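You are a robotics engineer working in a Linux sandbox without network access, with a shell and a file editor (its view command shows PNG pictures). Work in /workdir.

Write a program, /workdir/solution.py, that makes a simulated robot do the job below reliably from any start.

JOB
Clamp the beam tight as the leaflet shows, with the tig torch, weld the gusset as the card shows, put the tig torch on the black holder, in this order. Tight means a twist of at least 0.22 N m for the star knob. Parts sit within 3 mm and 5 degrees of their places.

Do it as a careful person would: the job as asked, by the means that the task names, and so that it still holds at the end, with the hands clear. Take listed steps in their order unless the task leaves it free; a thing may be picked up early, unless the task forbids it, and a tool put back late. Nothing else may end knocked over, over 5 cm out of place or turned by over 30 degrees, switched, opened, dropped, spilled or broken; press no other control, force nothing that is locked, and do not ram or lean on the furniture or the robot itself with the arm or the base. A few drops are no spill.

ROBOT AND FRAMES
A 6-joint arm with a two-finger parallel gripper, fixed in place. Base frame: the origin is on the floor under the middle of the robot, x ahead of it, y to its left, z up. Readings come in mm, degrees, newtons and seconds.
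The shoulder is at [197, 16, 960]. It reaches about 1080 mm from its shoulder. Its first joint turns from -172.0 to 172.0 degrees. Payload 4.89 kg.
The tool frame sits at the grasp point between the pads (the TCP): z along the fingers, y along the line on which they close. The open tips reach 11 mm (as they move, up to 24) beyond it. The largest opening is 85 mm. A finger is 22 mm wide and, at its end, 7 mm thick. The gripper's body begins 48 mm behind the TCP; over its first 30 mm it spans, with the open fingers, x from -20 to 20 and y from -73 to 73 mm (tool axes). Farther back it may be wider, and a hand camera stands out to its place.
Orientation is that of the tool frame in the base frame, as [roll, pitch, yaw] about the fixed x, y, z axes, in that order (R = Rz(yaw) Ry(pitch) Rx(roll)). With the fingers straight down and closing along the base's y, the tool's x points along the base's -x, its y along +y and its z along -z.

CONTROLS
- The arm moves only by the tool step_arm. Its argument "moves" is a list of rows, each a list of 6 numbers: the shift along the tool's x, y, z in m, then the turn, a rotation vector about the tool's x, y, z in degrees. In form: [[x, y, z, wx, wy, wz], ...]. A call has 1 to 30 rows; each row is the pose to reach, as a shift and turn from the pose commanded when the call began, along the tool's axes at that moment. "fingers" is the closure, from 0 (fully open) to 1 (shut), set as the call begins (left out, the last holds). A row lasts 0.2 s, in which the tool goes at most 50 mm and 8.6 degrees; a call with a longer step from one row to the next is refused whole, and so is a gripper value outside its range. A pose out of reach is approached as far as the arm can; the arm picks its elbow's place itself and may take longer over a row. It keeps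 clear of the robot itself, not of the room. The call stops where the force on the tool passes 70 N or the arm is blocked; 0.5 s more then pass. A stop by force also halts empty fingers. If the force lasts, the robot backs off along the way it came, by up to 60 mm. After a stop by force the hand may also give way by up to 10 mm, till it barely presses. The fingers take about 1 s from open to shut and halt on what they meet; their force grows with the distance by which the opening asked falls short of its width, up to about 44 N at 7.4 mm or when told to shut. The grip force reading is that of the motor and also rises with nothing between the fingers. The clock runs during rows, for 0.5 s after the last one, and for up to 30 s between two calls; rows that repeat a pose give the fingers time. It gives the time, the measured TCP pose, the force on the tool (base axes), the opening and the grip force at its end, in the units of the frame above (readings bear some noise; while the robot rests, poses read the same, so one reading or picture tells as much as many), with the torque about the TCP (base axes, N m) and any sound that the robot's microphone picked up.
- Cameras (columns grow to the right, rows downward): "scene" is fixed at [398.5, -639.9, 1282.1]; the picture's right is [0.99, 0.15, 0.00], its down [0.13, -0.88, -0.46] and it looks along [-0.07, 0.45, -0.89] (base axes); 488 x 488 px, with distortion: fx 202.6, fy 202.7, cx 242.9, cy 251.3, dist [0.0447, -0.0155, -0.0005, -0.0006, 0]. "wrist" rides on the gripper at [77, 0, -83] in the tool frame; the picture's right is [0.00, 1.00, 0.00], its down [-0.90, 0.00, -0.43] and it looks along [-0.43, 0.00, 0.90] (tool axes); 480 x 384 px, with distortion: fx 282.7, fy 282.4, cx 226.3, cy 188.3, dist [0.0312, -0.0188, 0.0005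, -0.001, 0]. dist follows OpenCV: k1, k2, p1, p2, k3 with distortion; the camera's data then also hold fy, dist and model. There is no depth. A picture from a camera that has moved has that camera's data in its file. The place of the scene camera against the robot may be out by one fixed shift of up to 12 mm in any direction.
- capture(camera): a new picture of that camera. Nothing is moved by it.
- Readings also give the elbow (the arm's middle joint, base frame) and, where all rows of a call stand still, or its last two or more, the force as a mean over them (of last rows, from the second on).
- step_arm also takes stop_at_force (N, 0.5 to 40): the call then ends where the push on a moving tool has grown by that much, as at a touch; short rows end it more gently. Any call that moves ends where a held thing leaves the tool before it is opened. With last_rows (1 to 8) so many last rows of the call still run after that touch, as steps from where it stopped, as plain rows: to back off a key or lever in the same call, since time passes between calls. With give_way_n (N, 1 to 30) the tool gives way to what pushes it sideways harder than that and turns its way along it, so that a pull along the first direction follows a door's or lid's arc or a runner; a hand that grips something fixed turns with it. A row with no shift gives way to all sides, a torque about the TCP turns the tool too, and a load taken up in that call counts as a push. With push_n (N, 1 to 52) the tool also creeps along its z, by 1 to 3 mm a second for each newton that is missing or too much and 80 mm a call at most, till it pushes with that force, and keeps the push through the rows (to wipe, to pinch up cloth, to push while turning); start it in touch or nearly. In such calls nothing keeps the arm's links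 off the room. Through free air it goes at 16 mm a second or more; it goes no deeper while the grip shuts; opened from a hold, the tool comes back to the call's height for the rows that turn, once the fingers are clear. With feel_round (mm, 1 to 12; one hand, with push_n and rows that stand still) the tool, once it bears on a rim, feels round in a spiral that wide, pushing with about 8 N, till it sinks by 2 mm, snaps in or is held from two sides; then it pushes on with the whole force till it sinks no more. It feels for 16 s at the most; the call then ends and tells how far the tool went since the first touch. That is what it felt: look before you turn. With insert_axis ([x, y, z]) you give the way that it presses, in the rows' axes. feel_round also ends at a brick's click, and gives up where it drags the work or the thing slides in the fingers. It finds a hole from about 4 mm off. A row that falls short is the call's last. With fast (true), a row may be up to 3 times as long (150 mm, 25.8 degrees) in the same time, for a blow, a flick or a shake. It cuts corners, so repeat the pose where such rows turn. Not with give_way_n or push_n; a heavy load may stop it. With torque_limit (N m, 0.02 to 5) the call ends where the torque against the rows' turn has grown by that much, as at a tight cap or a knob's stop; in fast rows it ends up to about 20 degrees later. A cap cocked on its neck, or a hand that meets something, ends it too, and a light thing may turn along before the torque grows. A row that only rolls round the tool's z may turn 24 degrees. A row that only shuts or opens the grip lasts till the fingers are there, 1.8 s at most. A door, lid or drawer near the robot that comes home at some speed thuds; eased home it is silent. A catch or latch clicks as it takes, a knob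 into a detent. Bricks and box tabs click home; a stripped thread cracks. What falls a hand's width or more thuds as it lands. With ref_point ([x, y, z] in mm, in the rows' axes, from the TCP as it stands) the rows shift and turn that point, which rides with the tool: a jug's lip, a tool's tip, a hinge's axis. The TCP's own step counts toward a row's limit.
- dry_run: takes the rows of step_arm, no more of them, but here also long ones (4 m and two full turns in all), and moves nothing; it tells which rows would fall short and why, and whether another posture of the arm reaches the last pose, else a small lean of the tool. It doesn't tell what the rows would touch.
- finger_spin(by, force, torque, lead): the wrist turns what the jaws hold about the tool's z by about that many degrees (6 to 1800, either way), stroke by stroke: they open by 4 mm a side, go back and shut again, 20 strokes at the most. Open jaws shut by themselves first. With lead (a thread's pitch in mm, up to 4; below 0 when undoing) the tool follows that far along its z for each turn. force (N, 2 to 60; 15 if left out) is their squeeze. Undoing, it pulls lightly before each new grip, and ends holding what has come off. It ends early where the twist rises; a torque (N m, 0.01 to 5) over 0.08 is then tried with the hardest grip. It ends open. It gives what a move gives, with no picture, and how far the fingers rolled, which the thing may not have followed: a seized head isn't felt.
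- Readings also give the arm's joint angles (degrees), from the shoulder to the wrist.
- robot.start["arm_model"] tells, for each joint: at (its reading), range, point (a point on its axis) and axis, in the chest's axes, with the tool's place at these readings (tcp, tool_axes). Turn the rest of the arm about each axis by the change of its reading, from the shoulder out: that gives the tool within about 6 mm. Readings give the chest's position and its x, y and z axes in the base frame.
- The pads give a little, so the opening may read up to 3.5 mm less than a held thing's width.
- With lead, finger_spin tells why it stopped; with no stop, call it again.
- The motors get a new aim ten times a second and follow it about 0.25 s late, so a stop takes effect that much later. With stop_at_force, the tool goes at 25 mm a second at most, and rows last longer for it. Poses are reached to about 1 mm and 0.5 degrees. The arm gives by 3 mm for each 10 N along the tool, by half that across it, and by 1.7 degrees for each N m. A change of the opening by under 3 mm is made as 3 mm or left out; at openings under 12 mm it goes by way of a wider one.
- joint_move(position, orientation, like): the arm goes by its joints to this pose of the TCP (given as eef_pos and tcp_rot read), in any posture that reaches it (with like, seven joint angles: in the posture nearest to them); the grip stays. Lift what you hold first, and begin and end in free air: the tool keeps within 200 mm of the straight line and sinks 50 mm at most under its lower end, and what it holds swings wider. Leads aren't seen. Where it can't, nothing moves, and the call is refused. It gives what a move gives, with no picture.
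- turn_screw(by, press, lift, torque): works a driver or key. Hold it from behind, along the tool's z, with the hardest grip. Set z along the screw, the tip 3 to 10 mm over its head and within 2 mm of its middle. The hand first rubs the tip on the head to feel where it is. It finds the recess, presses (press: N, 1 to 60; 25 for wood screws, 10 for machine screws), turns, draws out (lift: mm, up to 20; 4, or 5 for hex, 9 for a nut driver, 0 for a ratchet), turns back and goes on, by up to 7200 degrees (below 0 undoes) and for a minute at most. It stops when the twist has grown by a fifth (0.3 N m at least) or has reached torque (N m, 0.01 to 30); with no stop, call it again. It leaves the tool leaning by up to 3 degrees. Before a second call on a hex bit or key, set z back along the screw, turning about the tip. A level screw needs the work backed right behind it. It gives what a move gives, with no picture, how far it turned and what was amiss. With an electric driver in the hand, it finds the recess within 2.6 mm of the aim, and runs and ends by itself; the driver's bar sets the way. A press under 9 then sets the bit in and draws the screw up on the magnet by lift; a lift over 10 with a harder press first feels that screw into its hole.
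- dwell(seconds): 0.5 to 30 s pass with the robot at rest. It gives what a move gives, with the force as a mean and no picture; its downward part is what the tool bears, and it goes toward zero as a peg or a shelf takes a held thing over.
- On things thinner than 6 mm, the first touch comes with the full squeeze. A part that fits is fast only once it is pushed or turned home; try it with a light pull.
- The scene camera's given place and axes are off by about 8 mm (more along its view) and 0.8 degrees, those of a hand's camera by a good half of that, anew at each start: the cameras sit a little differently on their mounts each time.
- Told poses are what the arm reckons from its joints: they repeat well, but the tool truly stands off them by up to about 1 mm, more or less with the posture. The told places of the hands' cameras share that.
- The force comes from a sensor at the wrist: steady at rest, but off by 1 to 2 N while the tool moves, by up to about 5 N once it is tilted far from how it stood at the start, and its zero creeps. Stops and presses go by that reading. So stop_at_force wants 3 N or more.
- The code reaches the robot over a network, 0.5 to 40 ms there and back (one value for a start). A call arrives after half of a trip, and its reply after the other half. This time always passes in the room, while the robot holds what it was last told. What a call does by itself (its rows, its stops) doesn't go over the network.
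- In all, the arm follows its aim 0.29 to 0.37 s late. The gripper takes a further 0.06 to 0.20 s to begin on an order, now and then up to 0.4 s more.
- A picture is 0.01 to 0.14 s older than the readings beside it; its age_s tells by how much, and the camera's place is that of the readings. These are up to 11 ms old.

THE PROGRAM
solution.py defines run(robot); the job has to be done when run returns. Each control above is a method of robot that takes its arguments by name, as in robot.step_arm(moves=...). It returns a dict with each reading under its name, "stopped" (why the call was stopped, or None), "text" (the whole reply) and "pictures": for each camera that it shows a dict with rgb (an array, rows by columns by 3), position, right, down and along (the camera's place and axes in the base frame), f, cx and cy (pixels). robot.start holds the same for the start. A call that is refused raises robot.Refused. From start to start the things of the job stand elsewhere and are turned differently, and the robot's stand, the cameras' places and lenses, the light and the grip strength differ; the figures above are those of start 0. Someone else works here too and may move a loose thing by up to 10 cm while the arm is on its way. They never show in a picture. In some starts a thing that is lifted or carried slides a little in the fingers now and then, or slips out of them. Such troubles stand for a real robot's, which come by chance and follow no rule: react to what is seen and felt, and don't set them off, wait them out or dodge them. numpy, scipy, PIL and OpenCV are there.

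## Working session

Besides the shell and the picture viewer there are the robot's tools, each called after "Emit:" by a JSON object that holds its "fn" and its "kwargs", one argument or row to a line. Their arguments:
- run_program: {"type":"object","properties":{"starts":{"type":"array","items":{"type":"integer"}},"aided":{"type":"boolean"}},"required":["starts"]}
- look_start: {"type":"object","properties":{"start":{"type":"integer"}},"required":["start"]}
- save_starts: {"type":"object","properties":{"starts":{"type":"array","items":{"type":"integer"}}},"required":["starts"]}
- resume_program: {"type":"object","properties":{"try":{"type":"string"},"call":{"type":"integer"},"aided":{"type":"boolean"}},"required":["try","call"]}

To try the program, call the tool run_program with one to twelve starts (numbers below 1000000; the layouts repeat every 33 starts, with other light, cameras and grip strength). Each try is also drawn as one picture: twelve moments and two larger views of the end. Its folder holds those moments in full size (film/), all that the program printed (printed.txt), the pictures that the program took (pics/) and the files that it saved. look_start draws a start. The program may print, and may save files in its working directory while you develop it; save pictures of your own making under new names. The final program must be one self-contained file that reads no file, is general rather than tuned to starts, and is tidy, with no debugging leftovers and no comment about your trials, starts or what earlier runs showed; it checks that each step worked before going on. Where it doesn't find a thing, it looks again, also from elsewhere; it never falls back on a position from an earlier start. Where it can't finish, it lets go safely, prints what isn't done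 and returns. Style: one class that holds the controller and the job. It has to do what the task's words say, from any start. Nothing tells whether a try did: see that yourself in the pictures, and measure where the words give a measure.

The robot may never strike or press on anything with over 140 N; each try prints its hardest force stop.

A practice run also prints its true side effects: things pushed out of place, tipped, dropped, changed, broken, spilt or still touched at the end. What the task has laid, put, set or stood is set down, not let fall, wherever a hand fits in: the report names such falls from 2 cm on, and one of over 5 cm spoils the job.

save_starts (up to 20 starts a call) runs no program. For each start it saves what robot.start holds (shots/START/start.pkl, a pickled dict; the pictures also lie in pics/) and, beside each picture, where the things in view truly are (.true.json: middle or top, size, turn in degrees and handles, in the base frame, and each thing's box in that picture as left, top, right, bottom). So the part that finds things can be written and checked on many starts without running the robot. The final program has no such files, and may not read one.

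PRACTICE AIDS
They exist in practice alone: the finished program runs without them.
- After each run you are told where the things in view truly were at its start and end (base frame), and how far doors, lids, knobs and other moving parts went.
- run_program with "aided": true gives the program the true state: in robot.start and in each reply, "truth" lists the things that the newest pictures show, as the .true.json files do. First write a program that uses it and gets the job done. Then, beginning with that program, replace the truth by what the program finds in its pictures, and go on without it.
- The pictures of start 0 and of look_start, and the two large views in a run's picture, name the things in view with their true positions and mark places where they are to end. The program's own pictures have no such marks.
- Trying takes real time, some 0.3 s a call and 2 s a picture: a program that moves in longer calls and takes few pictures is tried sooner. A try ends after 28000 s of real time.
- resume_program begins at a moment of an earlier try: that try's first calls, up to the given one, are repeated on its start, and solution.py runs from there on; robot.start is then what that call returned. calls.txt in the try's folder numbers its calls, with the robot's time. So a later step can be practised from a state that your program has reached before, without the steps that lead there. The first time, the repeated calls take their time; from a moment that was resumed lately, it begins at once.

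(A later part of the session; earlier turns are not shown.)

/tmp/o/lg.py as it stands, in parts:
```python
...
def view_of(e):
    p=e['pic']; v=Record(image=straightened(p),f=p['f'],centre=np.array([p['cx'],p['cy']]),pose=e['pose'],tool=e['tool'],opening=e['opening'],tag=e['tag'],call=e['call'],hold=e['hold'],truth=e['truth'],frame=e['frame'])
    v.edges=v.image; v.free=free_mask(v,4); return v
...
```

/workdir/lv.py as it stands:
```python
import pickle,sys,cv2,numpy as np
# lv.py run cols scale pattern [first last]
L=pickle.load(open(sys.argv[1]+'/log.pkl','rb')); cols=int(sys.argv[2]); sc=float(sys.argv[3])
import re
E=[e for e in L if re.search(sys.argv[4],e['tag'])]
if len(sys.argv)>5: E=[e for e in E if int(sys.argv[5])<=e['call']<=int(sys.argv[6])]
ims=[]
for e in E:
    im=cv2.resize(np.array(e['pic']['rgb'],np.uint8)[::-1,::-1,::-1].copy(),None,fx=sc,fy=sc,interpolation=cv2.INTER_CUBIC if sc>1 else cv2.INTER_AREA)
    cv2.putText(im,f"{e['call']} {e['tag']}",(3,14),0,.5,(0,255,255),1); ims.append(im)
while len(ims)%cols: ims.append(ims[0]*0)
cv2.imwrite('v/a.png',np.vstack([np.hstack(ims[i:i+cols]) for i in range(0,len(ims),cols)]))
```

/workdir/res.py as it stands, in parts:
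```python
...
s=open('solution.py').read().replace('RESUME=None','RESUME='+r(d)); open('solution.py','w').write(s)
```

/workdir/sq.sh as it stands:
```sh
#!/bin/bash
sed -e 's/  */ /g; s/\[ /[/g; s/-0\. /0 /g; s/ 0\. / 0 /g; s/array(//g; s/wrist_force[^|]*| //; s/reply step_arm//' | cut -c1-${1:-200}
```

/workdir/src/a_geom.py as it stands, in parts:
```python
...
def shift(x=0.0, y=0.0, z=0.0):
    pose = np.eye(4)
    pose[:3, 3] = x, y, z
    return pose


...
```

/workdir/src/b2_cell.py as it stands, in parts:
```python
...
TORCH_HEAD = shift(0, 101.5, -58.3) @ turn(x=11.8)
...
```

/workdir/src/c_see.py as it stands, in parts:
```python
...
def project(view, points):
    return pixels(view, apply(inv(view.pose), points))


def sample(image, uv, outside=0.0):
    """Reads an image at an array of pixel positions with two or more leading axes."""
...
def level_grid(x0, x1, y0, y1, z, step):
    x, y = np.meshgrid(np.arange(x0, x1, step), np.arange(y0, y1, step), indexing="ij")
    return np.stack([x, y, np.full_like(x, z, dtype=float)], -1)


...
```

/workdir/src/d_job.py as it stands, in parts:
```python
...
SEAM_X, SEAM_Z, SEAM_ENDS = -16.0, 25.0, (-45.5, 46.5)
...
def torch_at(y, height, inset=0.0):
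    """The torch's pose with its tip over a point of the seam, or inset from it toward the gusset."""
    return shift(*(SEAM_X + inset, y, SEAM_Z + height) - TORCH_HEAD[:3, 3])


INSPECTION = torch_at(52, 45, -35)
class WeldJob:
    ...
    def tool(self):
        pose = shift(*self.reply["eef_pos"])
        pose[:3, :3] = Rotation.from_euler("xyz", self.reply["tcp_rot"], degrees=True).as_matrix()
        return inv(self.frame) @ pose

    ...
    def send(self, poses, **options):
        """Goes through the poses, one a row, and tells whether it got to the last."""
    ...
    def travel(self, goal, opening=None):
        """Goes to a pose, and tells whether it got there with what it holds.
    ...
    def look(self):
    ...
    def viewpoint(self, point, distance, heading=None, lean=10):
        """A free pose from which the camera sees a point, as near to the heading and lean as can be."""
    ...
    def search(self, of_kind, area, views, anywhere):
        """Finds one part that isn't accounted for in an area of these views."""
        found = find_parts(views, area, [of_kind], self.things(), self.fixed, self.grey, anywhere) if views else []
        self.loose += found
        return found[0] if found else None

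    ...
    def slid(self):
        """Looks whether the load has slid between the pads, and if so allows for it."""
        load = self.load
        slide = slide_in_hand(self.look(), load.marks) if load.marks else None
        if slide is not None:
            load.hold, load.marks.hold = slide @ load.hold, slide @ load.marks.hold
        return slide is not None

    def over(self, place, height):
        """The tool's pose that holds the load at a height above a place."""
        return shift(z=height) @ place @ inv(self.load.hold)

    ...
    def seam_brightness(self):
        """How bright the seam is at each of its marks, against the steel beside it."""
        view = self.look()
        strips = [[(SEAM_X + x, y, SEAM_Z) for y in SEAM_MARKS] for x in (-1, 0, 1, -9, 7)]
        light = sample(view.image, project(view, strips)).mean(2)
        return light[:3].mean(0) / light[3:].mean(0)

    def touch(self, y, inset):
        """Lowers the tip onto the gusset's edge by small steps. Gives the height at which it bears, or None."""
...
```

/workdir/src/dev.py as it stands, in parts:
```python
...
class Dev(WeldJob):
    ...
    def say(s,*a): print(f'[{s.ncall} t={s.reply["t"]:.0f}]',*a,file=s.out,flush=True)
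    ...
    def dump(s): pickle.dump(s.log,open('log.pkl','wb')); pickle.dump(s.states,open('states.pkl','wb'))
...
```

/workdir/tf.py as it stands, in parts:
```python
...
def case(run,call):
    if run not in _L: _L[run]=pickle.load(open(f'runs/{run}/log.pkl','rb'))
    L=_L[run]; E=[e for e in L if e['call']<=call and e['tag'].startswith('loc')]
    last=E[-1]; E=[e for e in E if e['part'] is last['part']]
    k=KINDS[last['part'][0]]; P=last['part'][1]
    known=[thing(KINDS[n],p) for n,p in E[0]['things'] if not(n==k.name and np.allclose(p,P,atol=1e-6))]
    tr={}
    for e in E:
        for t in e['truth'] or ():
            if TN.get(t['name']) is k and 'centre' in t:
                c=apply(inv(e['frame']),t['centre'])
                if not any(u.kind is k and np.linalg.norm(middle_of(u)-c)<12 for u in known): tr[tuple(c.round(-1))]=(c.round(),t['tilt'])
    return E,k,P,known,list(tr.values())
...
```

```bash
cd /workdir && ./rep.sh 032_start55 032_start57 032_start63 032_start75 | cut -c1-230 | tail -n +17 | head -80; for r in runs/032_*; do grep -h "TIGHT" $r/dev.txt | tr '\n' ' '; grep -h "seam" $r/dev.txt | tail -1 | python3 -c "
import sys,re
l=sys.stdin.read(); v=eval(l[l.rindex('['):]); print(min(v),max(v))"; done
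```

```text
[462 t=895] held [0. 0 0 0. 0 0.] w 48.0 true [-0.2 0.4 1.4] tilt 179/0
[476 t=925] plan PARK [-191.9 -163.7 6. 107.4 90. ] rib [-59.7 -369.1 7. 77.4 180. ] c9.0 lean 30/60 skew 30 open 56/33 175s
[483 t=965] grasped sup 0.80 n 19 w 24.9 true [-2. 0.7 2.7] tilt 180/0
[487 t=977] held [-3.5 0 2.4 0 1.9 0 ] w 24.9 true [-0.1 -0.1 -1. ] tilt 90/88 CHANGED
[502 t=1019] plan PARK [-180. -160. -18. 107.3 0 ] rib [-192.9 -163.6 6. 107.3 90. ] c4.6 lean 45/45 skew 0 open 39/33 68s
[526 t=1098] plan rib [-179.4 -159.8 -18. 107.2 0 ] c3.5 lean 20/20 skew 0 open 39/33 1s
[556 t=1158] plan PARK [-60. -370. -18. 154.6 0 ] strap [98.1 -315.6 -18. 154.6 0 ] c2.7 lean 18/18 skew 15 open 43/30 14s
[561 t=1182] plan PARK [-60. -370. -18. 154.2 0 ] strap [98.3 -315.8 -18. 154.2 0 ] c2.9 lean 20/20 skew 15 open 43/30 1s
[595 t=1244] plan PUSH [-102.6 -265.9 -18. 176.6 0 ] [-62.6 -335.2 -18. 176.6 0 ] [-102.6 -265.9 18.1 -3.4 180. ] c4.3 15s
[600 t=1270] plan PUSH [-102.4 -265.6 -18. 176.6 0 ] [-62.4 -334.9 -18. 176.6 0 ] [-102.4 -265.6 18.1 -3.4 180. ] c4.7 15s
[606 t=1299]  eef_pos: [720.4, -401.1, 776.7] | tcp_rot: [179.7, 0.1, -3.2] | width: 0.0 | stopped in row 13: the force on the tool changed by as much as was asked; the commanded pose now lies on the row's line
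[612 t=1314] plan PUSH [-83.1 -297.7 -18. 176.7 0 ] [-83.1 -457.7 -18. 176.7 0 ] [-83.1 -297.7 18.1 -3.3 180. ] c9.7 16s
[618 t=1343]  eef_pos: [717.5, -517.8, 776.7] | tcp_rot: [-179.9, 0.0, -3.5] | width: 0.0
[619 t=1349]  eef_pos: [718.7, -556.9, 776.7] | tcp_rot: [-179.8, -0.1, -3.5] | width: 0.0
[625 t=1364] plan strap [-82.4 -455.9 -18. 176.8 0 ] c3.8 lean 10/10 skew 0 open 27/30 0s
[628 t=1371] hover strap d[-0.2 -3.5 0 0. 0 -0.1] sup 0.83 col 0.89 seen 114
[633 t=1379] take False 85.1
[633 t=1379] plan strap [-82.1 -452.3 -18. 176.6 0 ] c2.6 lean 20/20 skew 0 open 36/30 0s
[682 t=1624]  eef_pos: [810.0, 5.1, 836.7] | tcp_rot: [-179.2, -0.3, 59.3] | mean force: [0.59, -0.66, 7.69] | width: 34.8 | the tool went since the first touch: [0.0, -0.3, -0.9]
[705 t=1846] seam 43.0..66.0
[718 t=1865] touch (-43.0, 2.0) -0.24790913775423462 [-0.08, -0.04, -0.12] [-14. -43.7 24.9]
[723 t=1884] seam 133.0..175.0
## 032_start57
[66 t=86] survey missing [229.1 220.9] [] [('pin', [85. , 71.1, -10. , 2.3, 90. ]))] 138
[73 t=118] grasped sup 0.80 n 22 w 15.6 true [27.2 -7.3 14. ] tilt 90/0
[109 t=177] lower False [0.1 1. 14.1 0.2 0 -0.2]
[114 t=182] lower False [0.6 0 14. -0.1 0.1 0.2]
[149 t=239] lower False [0.2 0.3 14.2 -0.3 -0.1 0.1]
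[154 t=244] lower False [0.3 0.2 14. 0.2 0 0.1]
[163 t=255] plan PARK [139.5 60.1 -10. 62.3 90. ] pin [85. 71.1 -10. 2.3 90. ] c0.4 lean 0/0 skew 0 open 30/24 4s
[172 t=275] plan PARK [139.7 60. -10. 62.7 90. ] pin [85.1 71.1 -10. 2.7 90. ] c0.4 lean 0/0 skew 0 open 30/24 3s
[175 t=287] hover pin d[0. -1.9 0.1 -2.8 0 0. ] sup 0.17 col 0.12 seen 67
[192 t=313] locate pin [85.1 71.1 -10. 2.7 90. ] -> WIDE [[215.7, -43.7, -13.3, 0 , 0 ])] 54s d[0.5 0.2 0.3 0 0. 0 ] sup 0.21 col 0.57 seen 290
[192 t=313] take False 84.8
[195 t=317] hover pin d[1.9 0.6 0 0. 0 0. ] sup 0.29 col 0.09 seen 57
[208 t=336] locate pin [215.7 -43.7 -13.3 0 0. ] -> WIDE [] 45s d[2.4 -1.8 -0.7 -0.8 5.4 0.1] sup 0.31 col 0.61 seen 325
[208 t=336] take False 85.2
[250 t=388] survey missing [229.1 220.9] [] [('pin', [209.6, 78.5, -10. , 86.9, 90. ]))] 111
[250 t=388] plan PARK [148.8 87.5 -10. 86.9 90. ] pin [209.6 78.5 -10. 86.9 90. ] c2.4 lean 8/8 skew 0 open 59/53 5s
[258 t=414] plan PARK [149.2 87.5 -10. 88. 90. ] pin [210.2 78. -10.5 88. 89. ] c2.5 lean 13/12 skew 0 open 59/53 4s
[281 t=456] plan pin [149.6 87.2 -11.2 88.6 88. ] c6.4 lean 50/38 skew 0 open 30/24 2s
[360 t=605] plan PARK [150. 230. -18. 76.5 0 ] rib [82.1 231.7 -18. 76.5 0 ] c3.7 lean 23/23 skew 0 open 62/56 8s
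[365 t=621] plan PARK [150. 230. -18. 77.1 0 ] rib [81.8 231.9 -18. 77.1 0 ] c3.7 lean 25/25 skew 0 open 62/56 4s
[482 t=991] lower True [0.3 0.7 8.3 -0.2 0.3 0.3]
[506 t=1204] seam 59.0..77.0
[519 t=1223] touch (-43.0, 2.0) -0.725009335890519 [-1.17, 0.04, -0.12] [-13.5 -43.3 24.5]
[524 t=1242] seam 165.0..189.0
## 032_start63
[66 t=83] survey missing [201.4 168.6] [] [('pin', [86. , 421.5, -10. , 44.4, 90. ]))] 128
[142 t=230] plan PARK [-106.1 514.3 -10. 44.4 90. ] pin [86. 421.5 -10. 44.4 90. ] c0.3 lean 0/0 skew 0 open 30/24 1s
[151 t=247] plan PARK [-106. 514.2 -10. 44.6 90. ] pin [86.4 422. -10.2 44.6 89.2] c0.3 lean 0/1 skew 0 open 30/24 2s
[174 t=290] locate pin [-106. 514.2 -10. 44.6 90. ] -> WIDE [[-109. , 517.3, -10.5, 44.6, 89.6])] 33s d[2.8 0.5 -1.2 0.5 -0.7 1.5] sup 0.24 col 0.32 seen 274
[174 t=290] plan pin [-109. 517.3 -10.5 44.6 89.6] c7.0 lean 40/50 skew 0 open 30/24 1s
[182 t=307] plan pin [-108.8 517.6 -10. 44.3 90. ] c7.1 lean 40/50 skew 0 open 30/24 1s
[270 t=458]  eef_pos: [839.6, 67.7, 853.4] | tcp_rot: [179.7, 0.2, 178.7] | width: 0.0 | stopped in row 9: the held thing left the tool; the commanded pose is now the measured one
[281 t=486] locate rib [38.4 317.2 0.5 88.6 0.4] -> WIDE upset [[17.4, 350.7, 13. , -74.7, 90. ])] 46s d[-0.1 0 0. 0 0 0.4] sup 0.60 col 0.54 seen 238
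[281 t=486] plan PARK [-60. 350. -18. -74.7 0 ] rib [17.4 350.7 13. -74.7 90. ] c5.7 lean 45/45 skew 0 open 62/56 1s
[290 t=513] plan PARK [-60. 350. -18. 105.8 0 ] rib [17.5 350.5 13. -74.2 90. ] c5.7 lean 45/45 skew 0 open 62/56 1s
[361 t=657] plan PUSH [78. -365.9 -18. 115. 0 ] [-8.6 -315.9 -18. 115. 0 ] [75.9 -364.5 20.3 -35. 150. ] c5.0 2s
[366 t=668] plan PUSH [78.3 -365.9 -18. 115. 0 ] [-8.3 -315.9 -18. 115. 0 ] [76.2 -364.5 20.3 -35. 150. ] c5.0 3s
[372 t=684]  eef_pos: [853.4, -599.5, 777.3] | tcp_rot: [179.7, -31.2, -35.0] | width: 0.0 | stopped in row 12: the force on the tool changed by as much as was asked; the commanded pose now lies on the row's li
[378 t=700] plan strap [53.5 -351.8 -18. 110.4 0 ] c3.7 lean 40/40 skew 0 open 36/30 0s
[415 t=941] plan PARK [-60. -250. -18. 28.3 0 ] star knob [89. -264.8 -18. 28.3 0 ] c1.5 lean 15/15 skew 0 open 49/43 0s
[420 t=949] plan PARK [-60. -250. -18. 28.2 0 ] star knob [89.2 -265. -18. 28.2 0 ] c1.5 lean 15/15 skew 0 open 49/43 1s
[476 t=1221] seam 36.0..49.0
[490 t=1241] touch (-43.0, 2.0) -1.3060412047097145 [-0.54, -0.84, 1.3] [-13.7 -43. 24.2]
[495 t=1260] seam 131.0..162.0
## 032_start75
[66 t=87] survey missing [146.9 155.1] [] [] 112
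[124 t=201] lower True [0. -0.3 2.9 0.1 0.1 0 ]
[265 t=459] lower True [0.2 0.5 2.7 0.3 0.1 0 ]
[341 t=940] seam 70.0..89.0
[356 t=963] touch (-43.0, 2.0) -2.1124521919053905 [0.62, -0.35, 1.04] [-13.7 -42.3 24.1]
[361 t=983] seam 81.0..183.0
[376 t=1005] touch (np.float64(-20.5), 2.25) -1.7274578172562656 [-0.16, -1.61, 2.52] [-13.5 -20.2 24.2]
[379 t=1011] seam 121.0..190.0
[443 t=925]   TIGHT True h 1.7 [489 t=1182]   TIGHT True h 0.5 119 164
[300 t=685]   TIGHT True h 0.6 [321 t=889]   TIGHT True h 0.9 159 179
[372 t=851]   TIGHT True h 2.2 [413 t=1092]   TIGHT True h 2.0 160 184
[327 t=760]   TIGHT True h 0.4 [472 t=1308]   TIGHT True h 1.9 141 166
[388 t=872]   TIGHT True h 0.4 [429 t=1117]   TIGHT True h 1.1 134 185
[336 t=767]   TIGHT True h -1.2 [377 t=1011]   TIGHT True h -0.6 160 191
[377 t=890]   TIGHT True h 0.3 [398 t=1101]   TIGHT True h 1.2 116 163
[332 t=763]   TIGHT True h 1.2 [353 t=973]   TIGHT True h 0.9 159 193
[666 t=1600]   TIGHT True h 1.6 [687 t=1817]   TIGHT True h -1.1 133 175
[467 t=969]   TIGHT True h 1.1 [488 t=1174]   TIGHT True h 1.2 165 189
[412 t=939]   TIGHT True h 1.7 [458 t=1193]   TIGHT True h 1.0 131 162
[301 t=695]   TIGHT True h 0.1 [323 t=911]   TIGHT True h 0.8 121 190
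```

View /workdir/runs/032_start55/film.png

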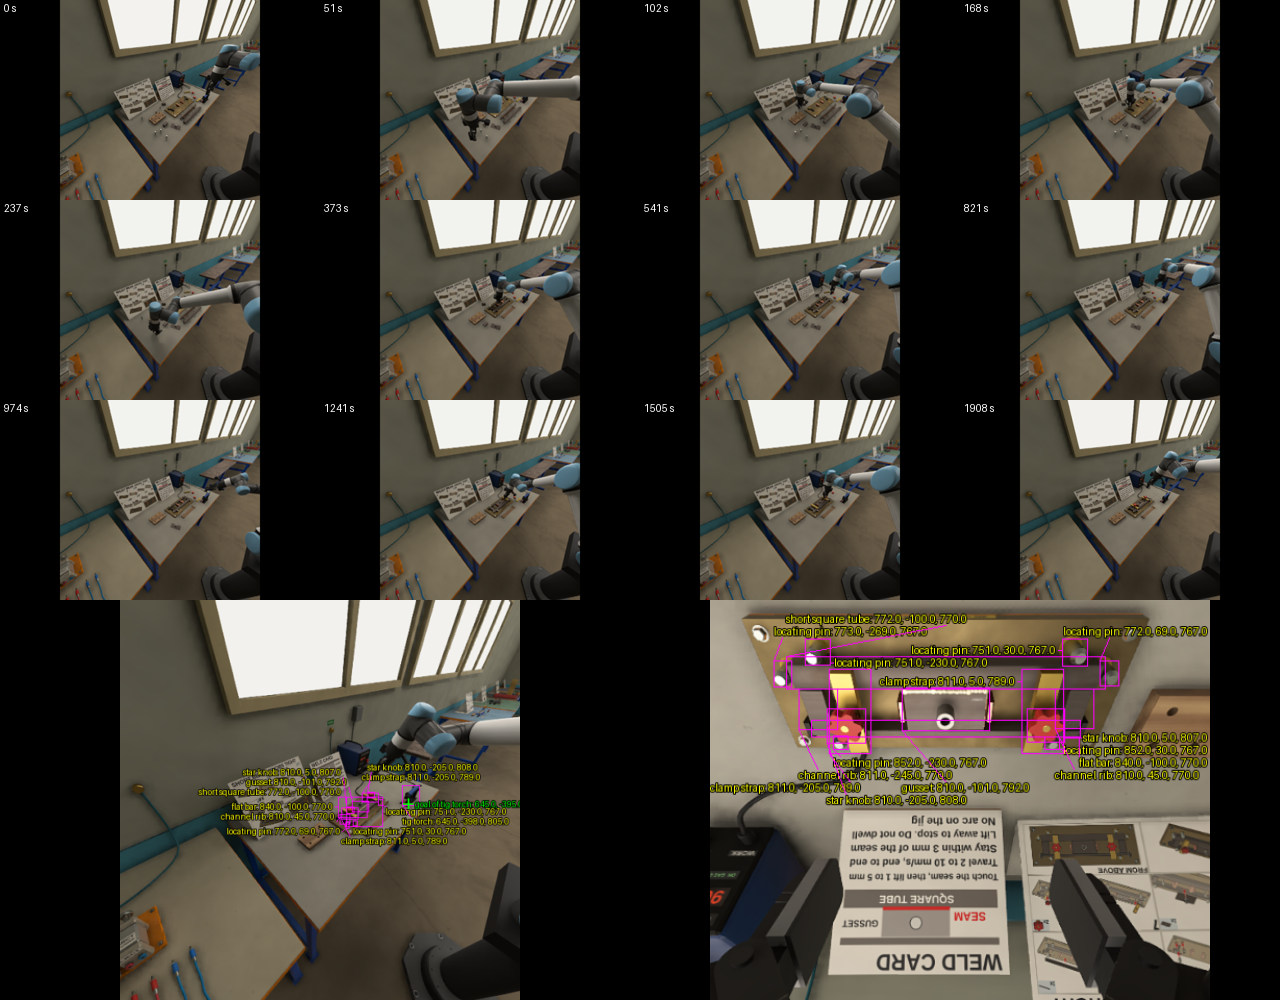

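```bash
cd /workdir && export OMP_NUM_THREADS=1 && sed -n '/===== weld/,$p' runs/032_start75/dev.txt | ./sq.sh 330; python3 lv.py runs/032_start75 2 1.4 "seam|end"; sed -n 352,362p runs/032_start75/calls.txt | cut -c1-250
```

```text
[326 t=914] ===== weld
[331 t=924] locate tig torch [-156.5 -312. 60. 0 0. ] -> m1 [[-156.6, -311.9, 59.5, 0 , 0 ])] 17s d[0. 0.2 -0.1 0.1 -0.6 0 ] sup 0.67 col 0.90 seen 371
[334 t=930] hover tig torch d[0.1 -0.3 0 0. 0 -0.1] sup 0.60 col 0.90 seen 200
[338 t=935] grasped sup 0.77 n 22 w 22.0 true [-1.2 -0.5 0 ] tilt 0/0
[339 t=937] take True 22.0 hold dev [-0.5 0 0.1 0 0 0. ]
[341 t=940] seam [77, 76, 73, 73, 75, 77, 76, 74, 71, 71, 78, 78, 77, 84, 83, 78, 81, 79, 78, 74, 87, 88, 85, 84, 86, 78, 78, 88, 89, 88, 83, 81, 71, 84, 86, 84, 79, 80, 70, 79, 79, 82, 83]
[343 t=943] held [0. 0 0 0 0 0.] w 22.0 true [-0.9 0.2 -0.7] tilt 0/0 
[356 t=963] touch (-43.0, 2.0) -2.1124521919053905 [0.62, -0.35, 1.04] [-13.7 -42.3 24.1]
[361 t=983] seam [173, 165, 166, 123, 173, 177, 168, 177, 110, 87, 170, 156, 81, 105, 172, 177, 175, 176, 173, 167, 178, 183, 183, 183, 181, 179, 180, 175, 174, 170, 173, 173, 163, 166, 157, 161, 151, 162, 158, 156, 143, 158, 159]
[363 t=985] held [0. 0 0 0 0 0.] w 22.0 true [-1.2 -0.4 -0.4] tilt 0/0 
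[376 t=1005] touch (np.float64(-20.5), 2.25) -1.7274578172562656 [-0.16, -1.61, 2.52] [-13.5 -20.2 24.2]
[379 t=1011] seam [181, 170, 181, 129, 178, 183, 172, 178, 121, 143, 184, 185, 182, 179, 179, 189, 187, 188, 185, 179, 190, 188, 186, 189, 189, 187, 186, 182, 182, 174, 177, 177, 172, 176, 172, 164, 165, 167, 167, 157, 150, 154, 157]
[381 t=1015] held [0. 0 0 0 0 0.] w 22.0 true [-1.6 -0.2 -1. ] tilt 0/0 
[383 t=1022] felt at [0.3 -0.5 3.6] F [-0.4 -0.7 -1.9] T [13. -4. -2.]
[383 t=1022] lower True [0.2 -0.4 -0.5 0.1 0.2 0 ]
[386 t=1025] sits tig torch d[0.7 0 0 0. 0 -0.1] sup 0.64 col 0.89 seen 201
352 956.7 s step_arm
353 958.2 s step_arm
354 959.7 s step_arm
355 961.2 s step_arm
356 962.7 s step_arm
357 969.5 s step_arm
358 976.2 s step_arm
359 980.9 s step_arm
360 982.6 s step_arm
361 982.6 s capture
362 984.8 s step_arm
```

View /workdir/v/a.png

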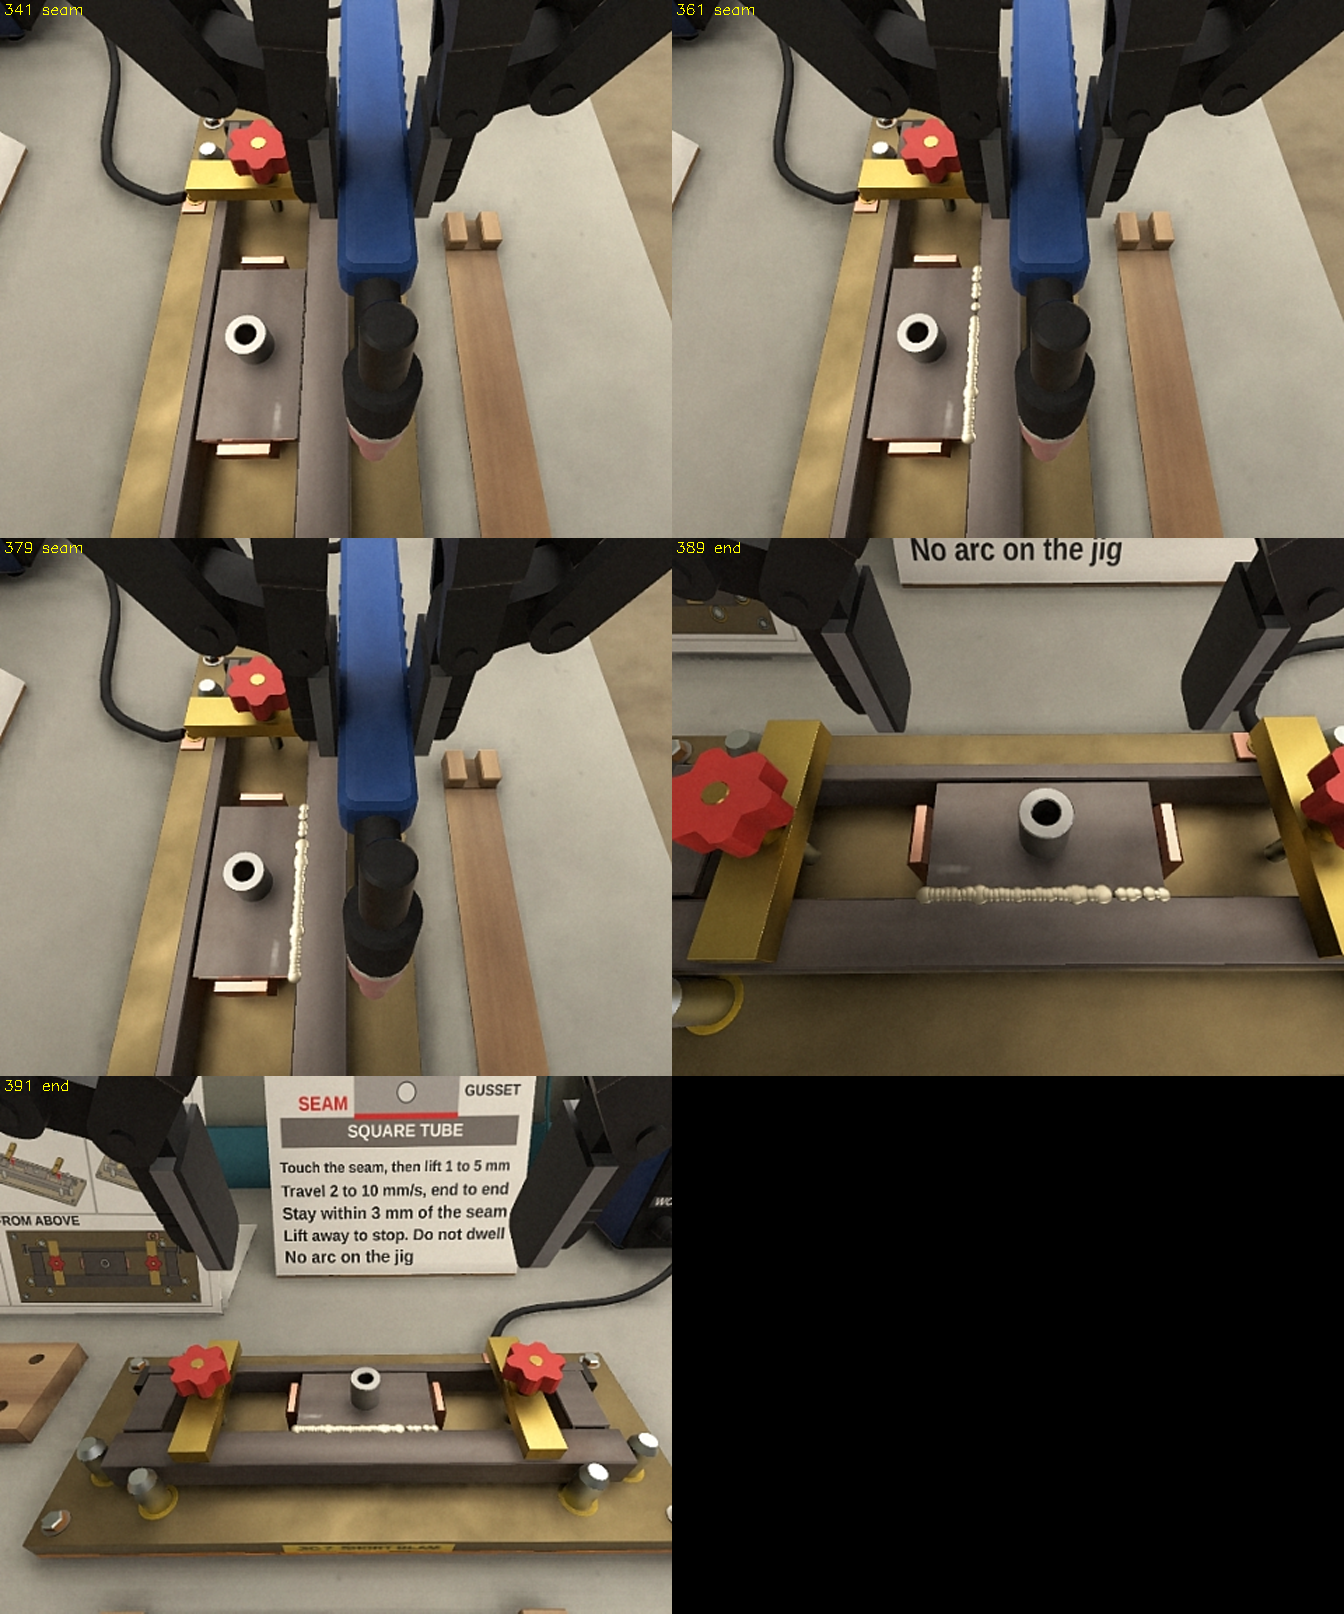

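```bash
cd /workdir && export OMP_NUM_THREADS=1 && cat st.py && cat > bead.py <<'EOF'
from st import *
import sys,re
rows=[]
for run in sys.argv[1:]:
    L=pickle.load(open(f'{run}/log.pkl','rb')); E=[e for e in L if e['tag']=='end']
    if not E: continue
    v=view_of(E[0]); g=level_grid(-24,-8,-54,54,25.5,0.18)
    im=np.clip(sample(v.image,project(v,g))*170,0,255).astype(np.uint8)[...,::-1].copy()
    t=[l for l in open(f'{run}/dev.txt') if ' touch (' in l]
    m=re.search(r'\) (\S+) \[(.*?)\] \[(.*?)\]',t[0]); lv=float(m[1]) if m[1]!='None' else 99
    cv2.putText(im,f"{run[5:]} n{len(t)} lv{lv:.1f} tip {m[3]} F{m[2].split(',')[-1]}",(3,12),0,.42,(0,255,255),1); rows.append(im)
while len(rows)%2: rows.append(rows[0]*0)
cv2.imwrite('v/a.png',np.vstack([np.hstack(rows[i:i+2]) for i in range(0,len(rows),2)]))
EOF
python3 bead.py runs/032_* runs/030_* runs/028_*
```

```text
from lg import *
import time
np.set_printoptions(suppress=True,precision=1,linewidth=200)
KINDS={k.name:k for k in KIT+(TORCHES,)}
def pz(p): return np.r_[p[:3,3],yaw_of(p),tilt(p)]
def job(run,call=None):
    S=pickle.load(open(f'runs/{run}/states.pkl','rb')); d=S[call or max(S)]
    s=WeldJob(Record(start=dict(eef_pos=[0,0,0],tcp_rot=[180,0,0])))
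    for k in('frame','aim','opening','mounts','correction','grey'): setattr(s,k,d[k])
    s.loose,s.seated=([thing(KINDS[n],p) for n,p in d[k]] for k in('loose','seated')); s.margin=4; s.fixed=FIXTURES+[d.get('leaflet') or placed(LEAFLET,shift(188,355,BENCH))]
    return s
```

View /workdir/v/a.png

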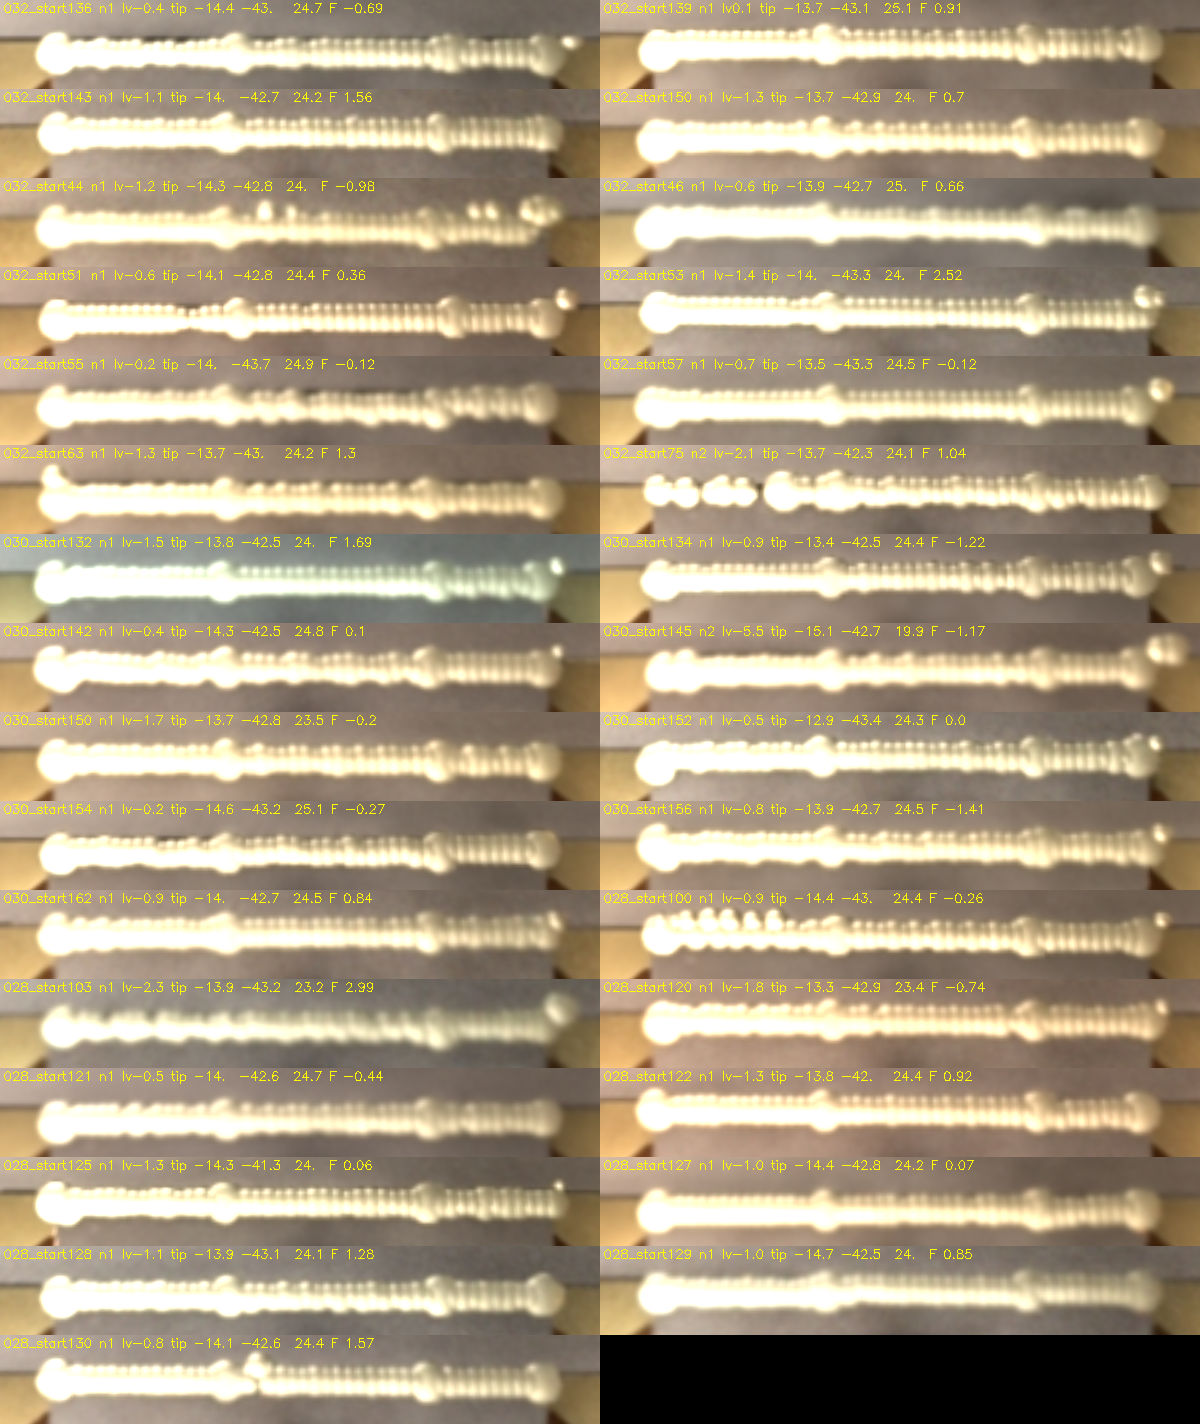

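```bash
cd /workdir && cat res.py && cat > src/x6.py <<'EOF'
def sweep(s,first,last,attempt):
    y=-43
    s.travel(s.over(torch_at(y,16,2),0)); s.slid()
    level=s.touch(y,2); tip=(s.tool()@s.load.hold@TORCH_HEAD)[2,3]-SEAM_Z
    f=SWEEP
    rows=[s.over(torch_at(y,tip+3.2,2),0)]*2
    rows+=[s.over(torch_at(at,tip+f(at)[1],f(at)[0]),0) for at in np.arange(-43,45.1,1.25)]
    away=rows[-1]
    for k in range(0,len(rows),30):
        s.send(rows[k:k+30]+([shift(z=15)@away,shift(z=30)@away] if k+30>=len(rows) else []))
        s.say('at',(s.tool()@s.load.hold@TORCH_HEAD)[:3,3],(rows[min(k+29,len(rows)-1)]@s.load.hold@TORCH_HEAD)[:3,3])
    s.travel(s.over(INSPECTION,0)); s.seam_brightness()
    s.tag='end'; s.travel(s.viewpoint((-10,0,25),190,0,0)); s.look()
    s.dump(); raise SystemExit
Dev.run_bead=sweep
SWEEP=lambda y:(1-y*5.5/45,3.2)
EOF
python3 res.py 032_start75 326 x6.py
```

```text
# res.py run call [extra.py]: build dev solution with a restored state
import pickle,sys,subprocess,numpy as np
S=pickle.load(open(f'runs/{sys.argv[1]}/states.pkl','rb'))
print(sorted(S))
d=S[int(sys.argv[2])]
def r(o):
    if isinstance(o,np.ndarray): return 'np.array(%r)'%o.tolist()
    if isinstance(o,dict): return '{'+','.join(f'{k!r}:{r(v)}' for k,v in o.items())+'}'
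    if isinstance(o,list): return '['+','.join(map(r,o))+']'
    if isinstance(o,tuple): return '('+','.join(map(r,o))+',)'
    if isinstance(o,np.floating): return repr(float(o))
    return repr(o)
subprocess.run(['./mk.sh','dev.py']+sys.argv[3:])
s=open('solution.py').read().replace('RESUME=None','RESUME='+r(d)); open('solution.py','w').write(s)
[66, 81, 96, 112, 127, 142, 158, 182, 206, 221, 237, 252, 268, 283, 304, 326]
```

```bash
cd /workdir && sed -i "s/^d=S\[int(sys.argv\[2\])\]/d=S[int(sys.argv[2])]; d.pop('leaflet',None)/" res.py && python3 res.py 032_start75 326 x6.py && python3 -c "import solution"
```

```text
[66, 81, 96, 112, 127, 142, 158, 182, 206, 221, 237, 252, 268, 283, 304, 326]
```

Emit:
{"fn": "resume_program", "kwargs": {
  "try": "032_start75",
  "call": 326,
  "aided": true
}}

```text
start 75: the program ran to its end; ended at 984 s after 36 calls; force stops 0; side effects: tig torch is still touched; picture: runs/033_start75/film.png
truly, at the start (base frame, mm): locating pin middle [804.0, 477.0, 762.0], turned 162.0 degrees; locating pin middle [618.0, 221.0, 762.0], turned -121.0 degrees; locating pin middle [749.0, 419.0, 762.0], turned -177.0 degrees; locating pin middle [564.0, 259.0, 762.0], turned 32.0 degrees; locating pin middle [611.0, 121.0, 762.0], turned 32.0 degrees; locating pin middle [855.0, 110.0, 762.0], turned 140.0 degrees; short square tube middle [517.0, 18.0, 752.0], turned -88.0 degrees; flat bar middle [575.0, 20.0, 756.0], turned -90.0 degrees; channel rib middle [678.0, 477.0, 752.0], turned -95.0 degrees; channel rib middle [784.0, 224.0, 752.0], turned 176.0 degrees; gusset middle [540.0, 348.0, 753.0], turned 87.0 degrees; clamp strap middle [848.0, -79.0, 746.0], turned -120.0 degrees; clamp strap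 middle [715.0, -310.0, 746.0], turned 137.0 degrees; star knob middle [838.0, -252.0, 752.0], turned 107.0 degrees; star knob middle [604.0, -186.0, 752.0], turned -11.0 degrees; tig torch middle [545.0, -297.0, 805.0], turned -90.0 degrees
truly, at the end (base frame, mm): locating pin middle [651.0, -130.0, 767.0], turned 58.0 degrees; locating pin middle [672.0, 169.0, 767.0], turned -129.0 degrees; locating pin middle [651.0, 130.0, 767.0], turned 99.0 degrees; locating pin middle [752.0, -130.0, 767.0], turned -103.0 degrees; locating pin middle [752.0, 130.0, 767.0], turned 95.0 degrees; short square tube middle [673.0, 0.0, 770.0], turned -90.0 degrees; flat bar middle [740.0, 0.0, 770.0], turned -90.0 degrees; channel rib middle [712.0, -145.0, 770.0], turned 90.0 degrees; channel rib middle [711.0, 145.0, 770.0], turned -90.0 degrees; gusset middle [710.0, 0.0, 792.0], turned 90.0 degrees; clamp strap middle [711.0, 105.0, 789.0], turned 90.0 degrees; clamp strap middle [711.0, -104.0, 789.0], turned -90.0 degrees; star knob middle [710.0, -105.0, 808.0], turned -87.0 degrees; star knob middle [710.0, 105.0, 807.0], turned -37.0 degrees; tig torch middle [730.0, 0.0, 856.0], turned 0.0 degrees; black holder top [545.0, -295.0, 760.0], turned 90.0 degrees
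```

```bash
cd /workdir && export OMP_NUM_THREADS=1 && cat runs/033_start75/dev.txt | ./sq.sh 260; sed -i 's/level_grid(-24,-8,-54,54,25.5,0.18)/level_grid(-26,-4,-54,54,25.5,ST)/; s/^rows=\[\]/import os; ST=float(os.environ.get("ST",0.18)); rows=[]/; s/^while len(rows)%2.*/N=1 if ST<0.15 else 2\nwhile len(rows)%N: rows.append(rows[0]*0)/; s/rows\[i:i+2\]) for i in range(0,len(rows),2)/rows[i:i+N]) for i in range(0,len(rows),N)/; s/\*170/*130/' bead.py; ST=0.09 python3 bead.py runs/033_start75 runs/032_start75 runs/032_start44 runs/028_start100
```

```text
[0 t=914] ===== weld
[5 t=924] locate tig torch [-156.5 -312. 60. 0 0. ] -> m1 [[-156.7, -311.6, 59. , 0 , 0 ])] 8s d[0. 0.1 -0.1 0.3 -0.5 0 ] sup 0.68 col 0.90 seen 373
[8 t=930] hover tig torch d[0.3 -1. 0 0. 0 0 ] sup 0.58 col 0.91 seen 200
[12 t=935] grasped sup 0.71 n 25 w 22.0 true [-0.8 -0.5 -0.6] tilt 0/0
[13 t=937] take True 22.0 hold dev [0. 0 -0.4 0 0 0. ]
[15 t=940] seam [72, 74, 76, 77, 76, 72, 75, 79, 76, 86, 85, 83, 80, 78, 76, 79, 87, 88, 86, 82, 82, 79, 86, 89, 89, 82, 79, 77, 82, 83, 81, 84, 73, 80, 82, 76, 77, 73, 76, 73, 73, 75, 72]
[17 t=943] held [0. 0 0 0 0 0.] w 22.0 true [-0.8 -0.2 -1.4] tilt 0/0 
[29 t=961] touch (-43, 2) -0.9308013996986944 [-0.47, -0.64, -0.7] [-14. -42.6 24.1]
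[30 t=968] at [-14. -9.5 26.8] [-13.9 -9.2 27.3]
[31 t=975] at [-18.6 28.1 26.4] [-18.5 28.2 27.3]
[32 t=978] at [-19.8 44.9 57.5] [-20.4 44.5 27.3]
[34 t=980] seam [93, 52, 51, 53, 57, 56, 66, 60, 66, 73, 83, 98, 109, 106, 108, 154, 158, 152, 160, 171, 166, 177, 176, 176, 179, 176, 175, 175, 172, 148, 155, 164, 151, 155, 162, 177, 166, 142, 138, 144, 119, 115, 95]
```

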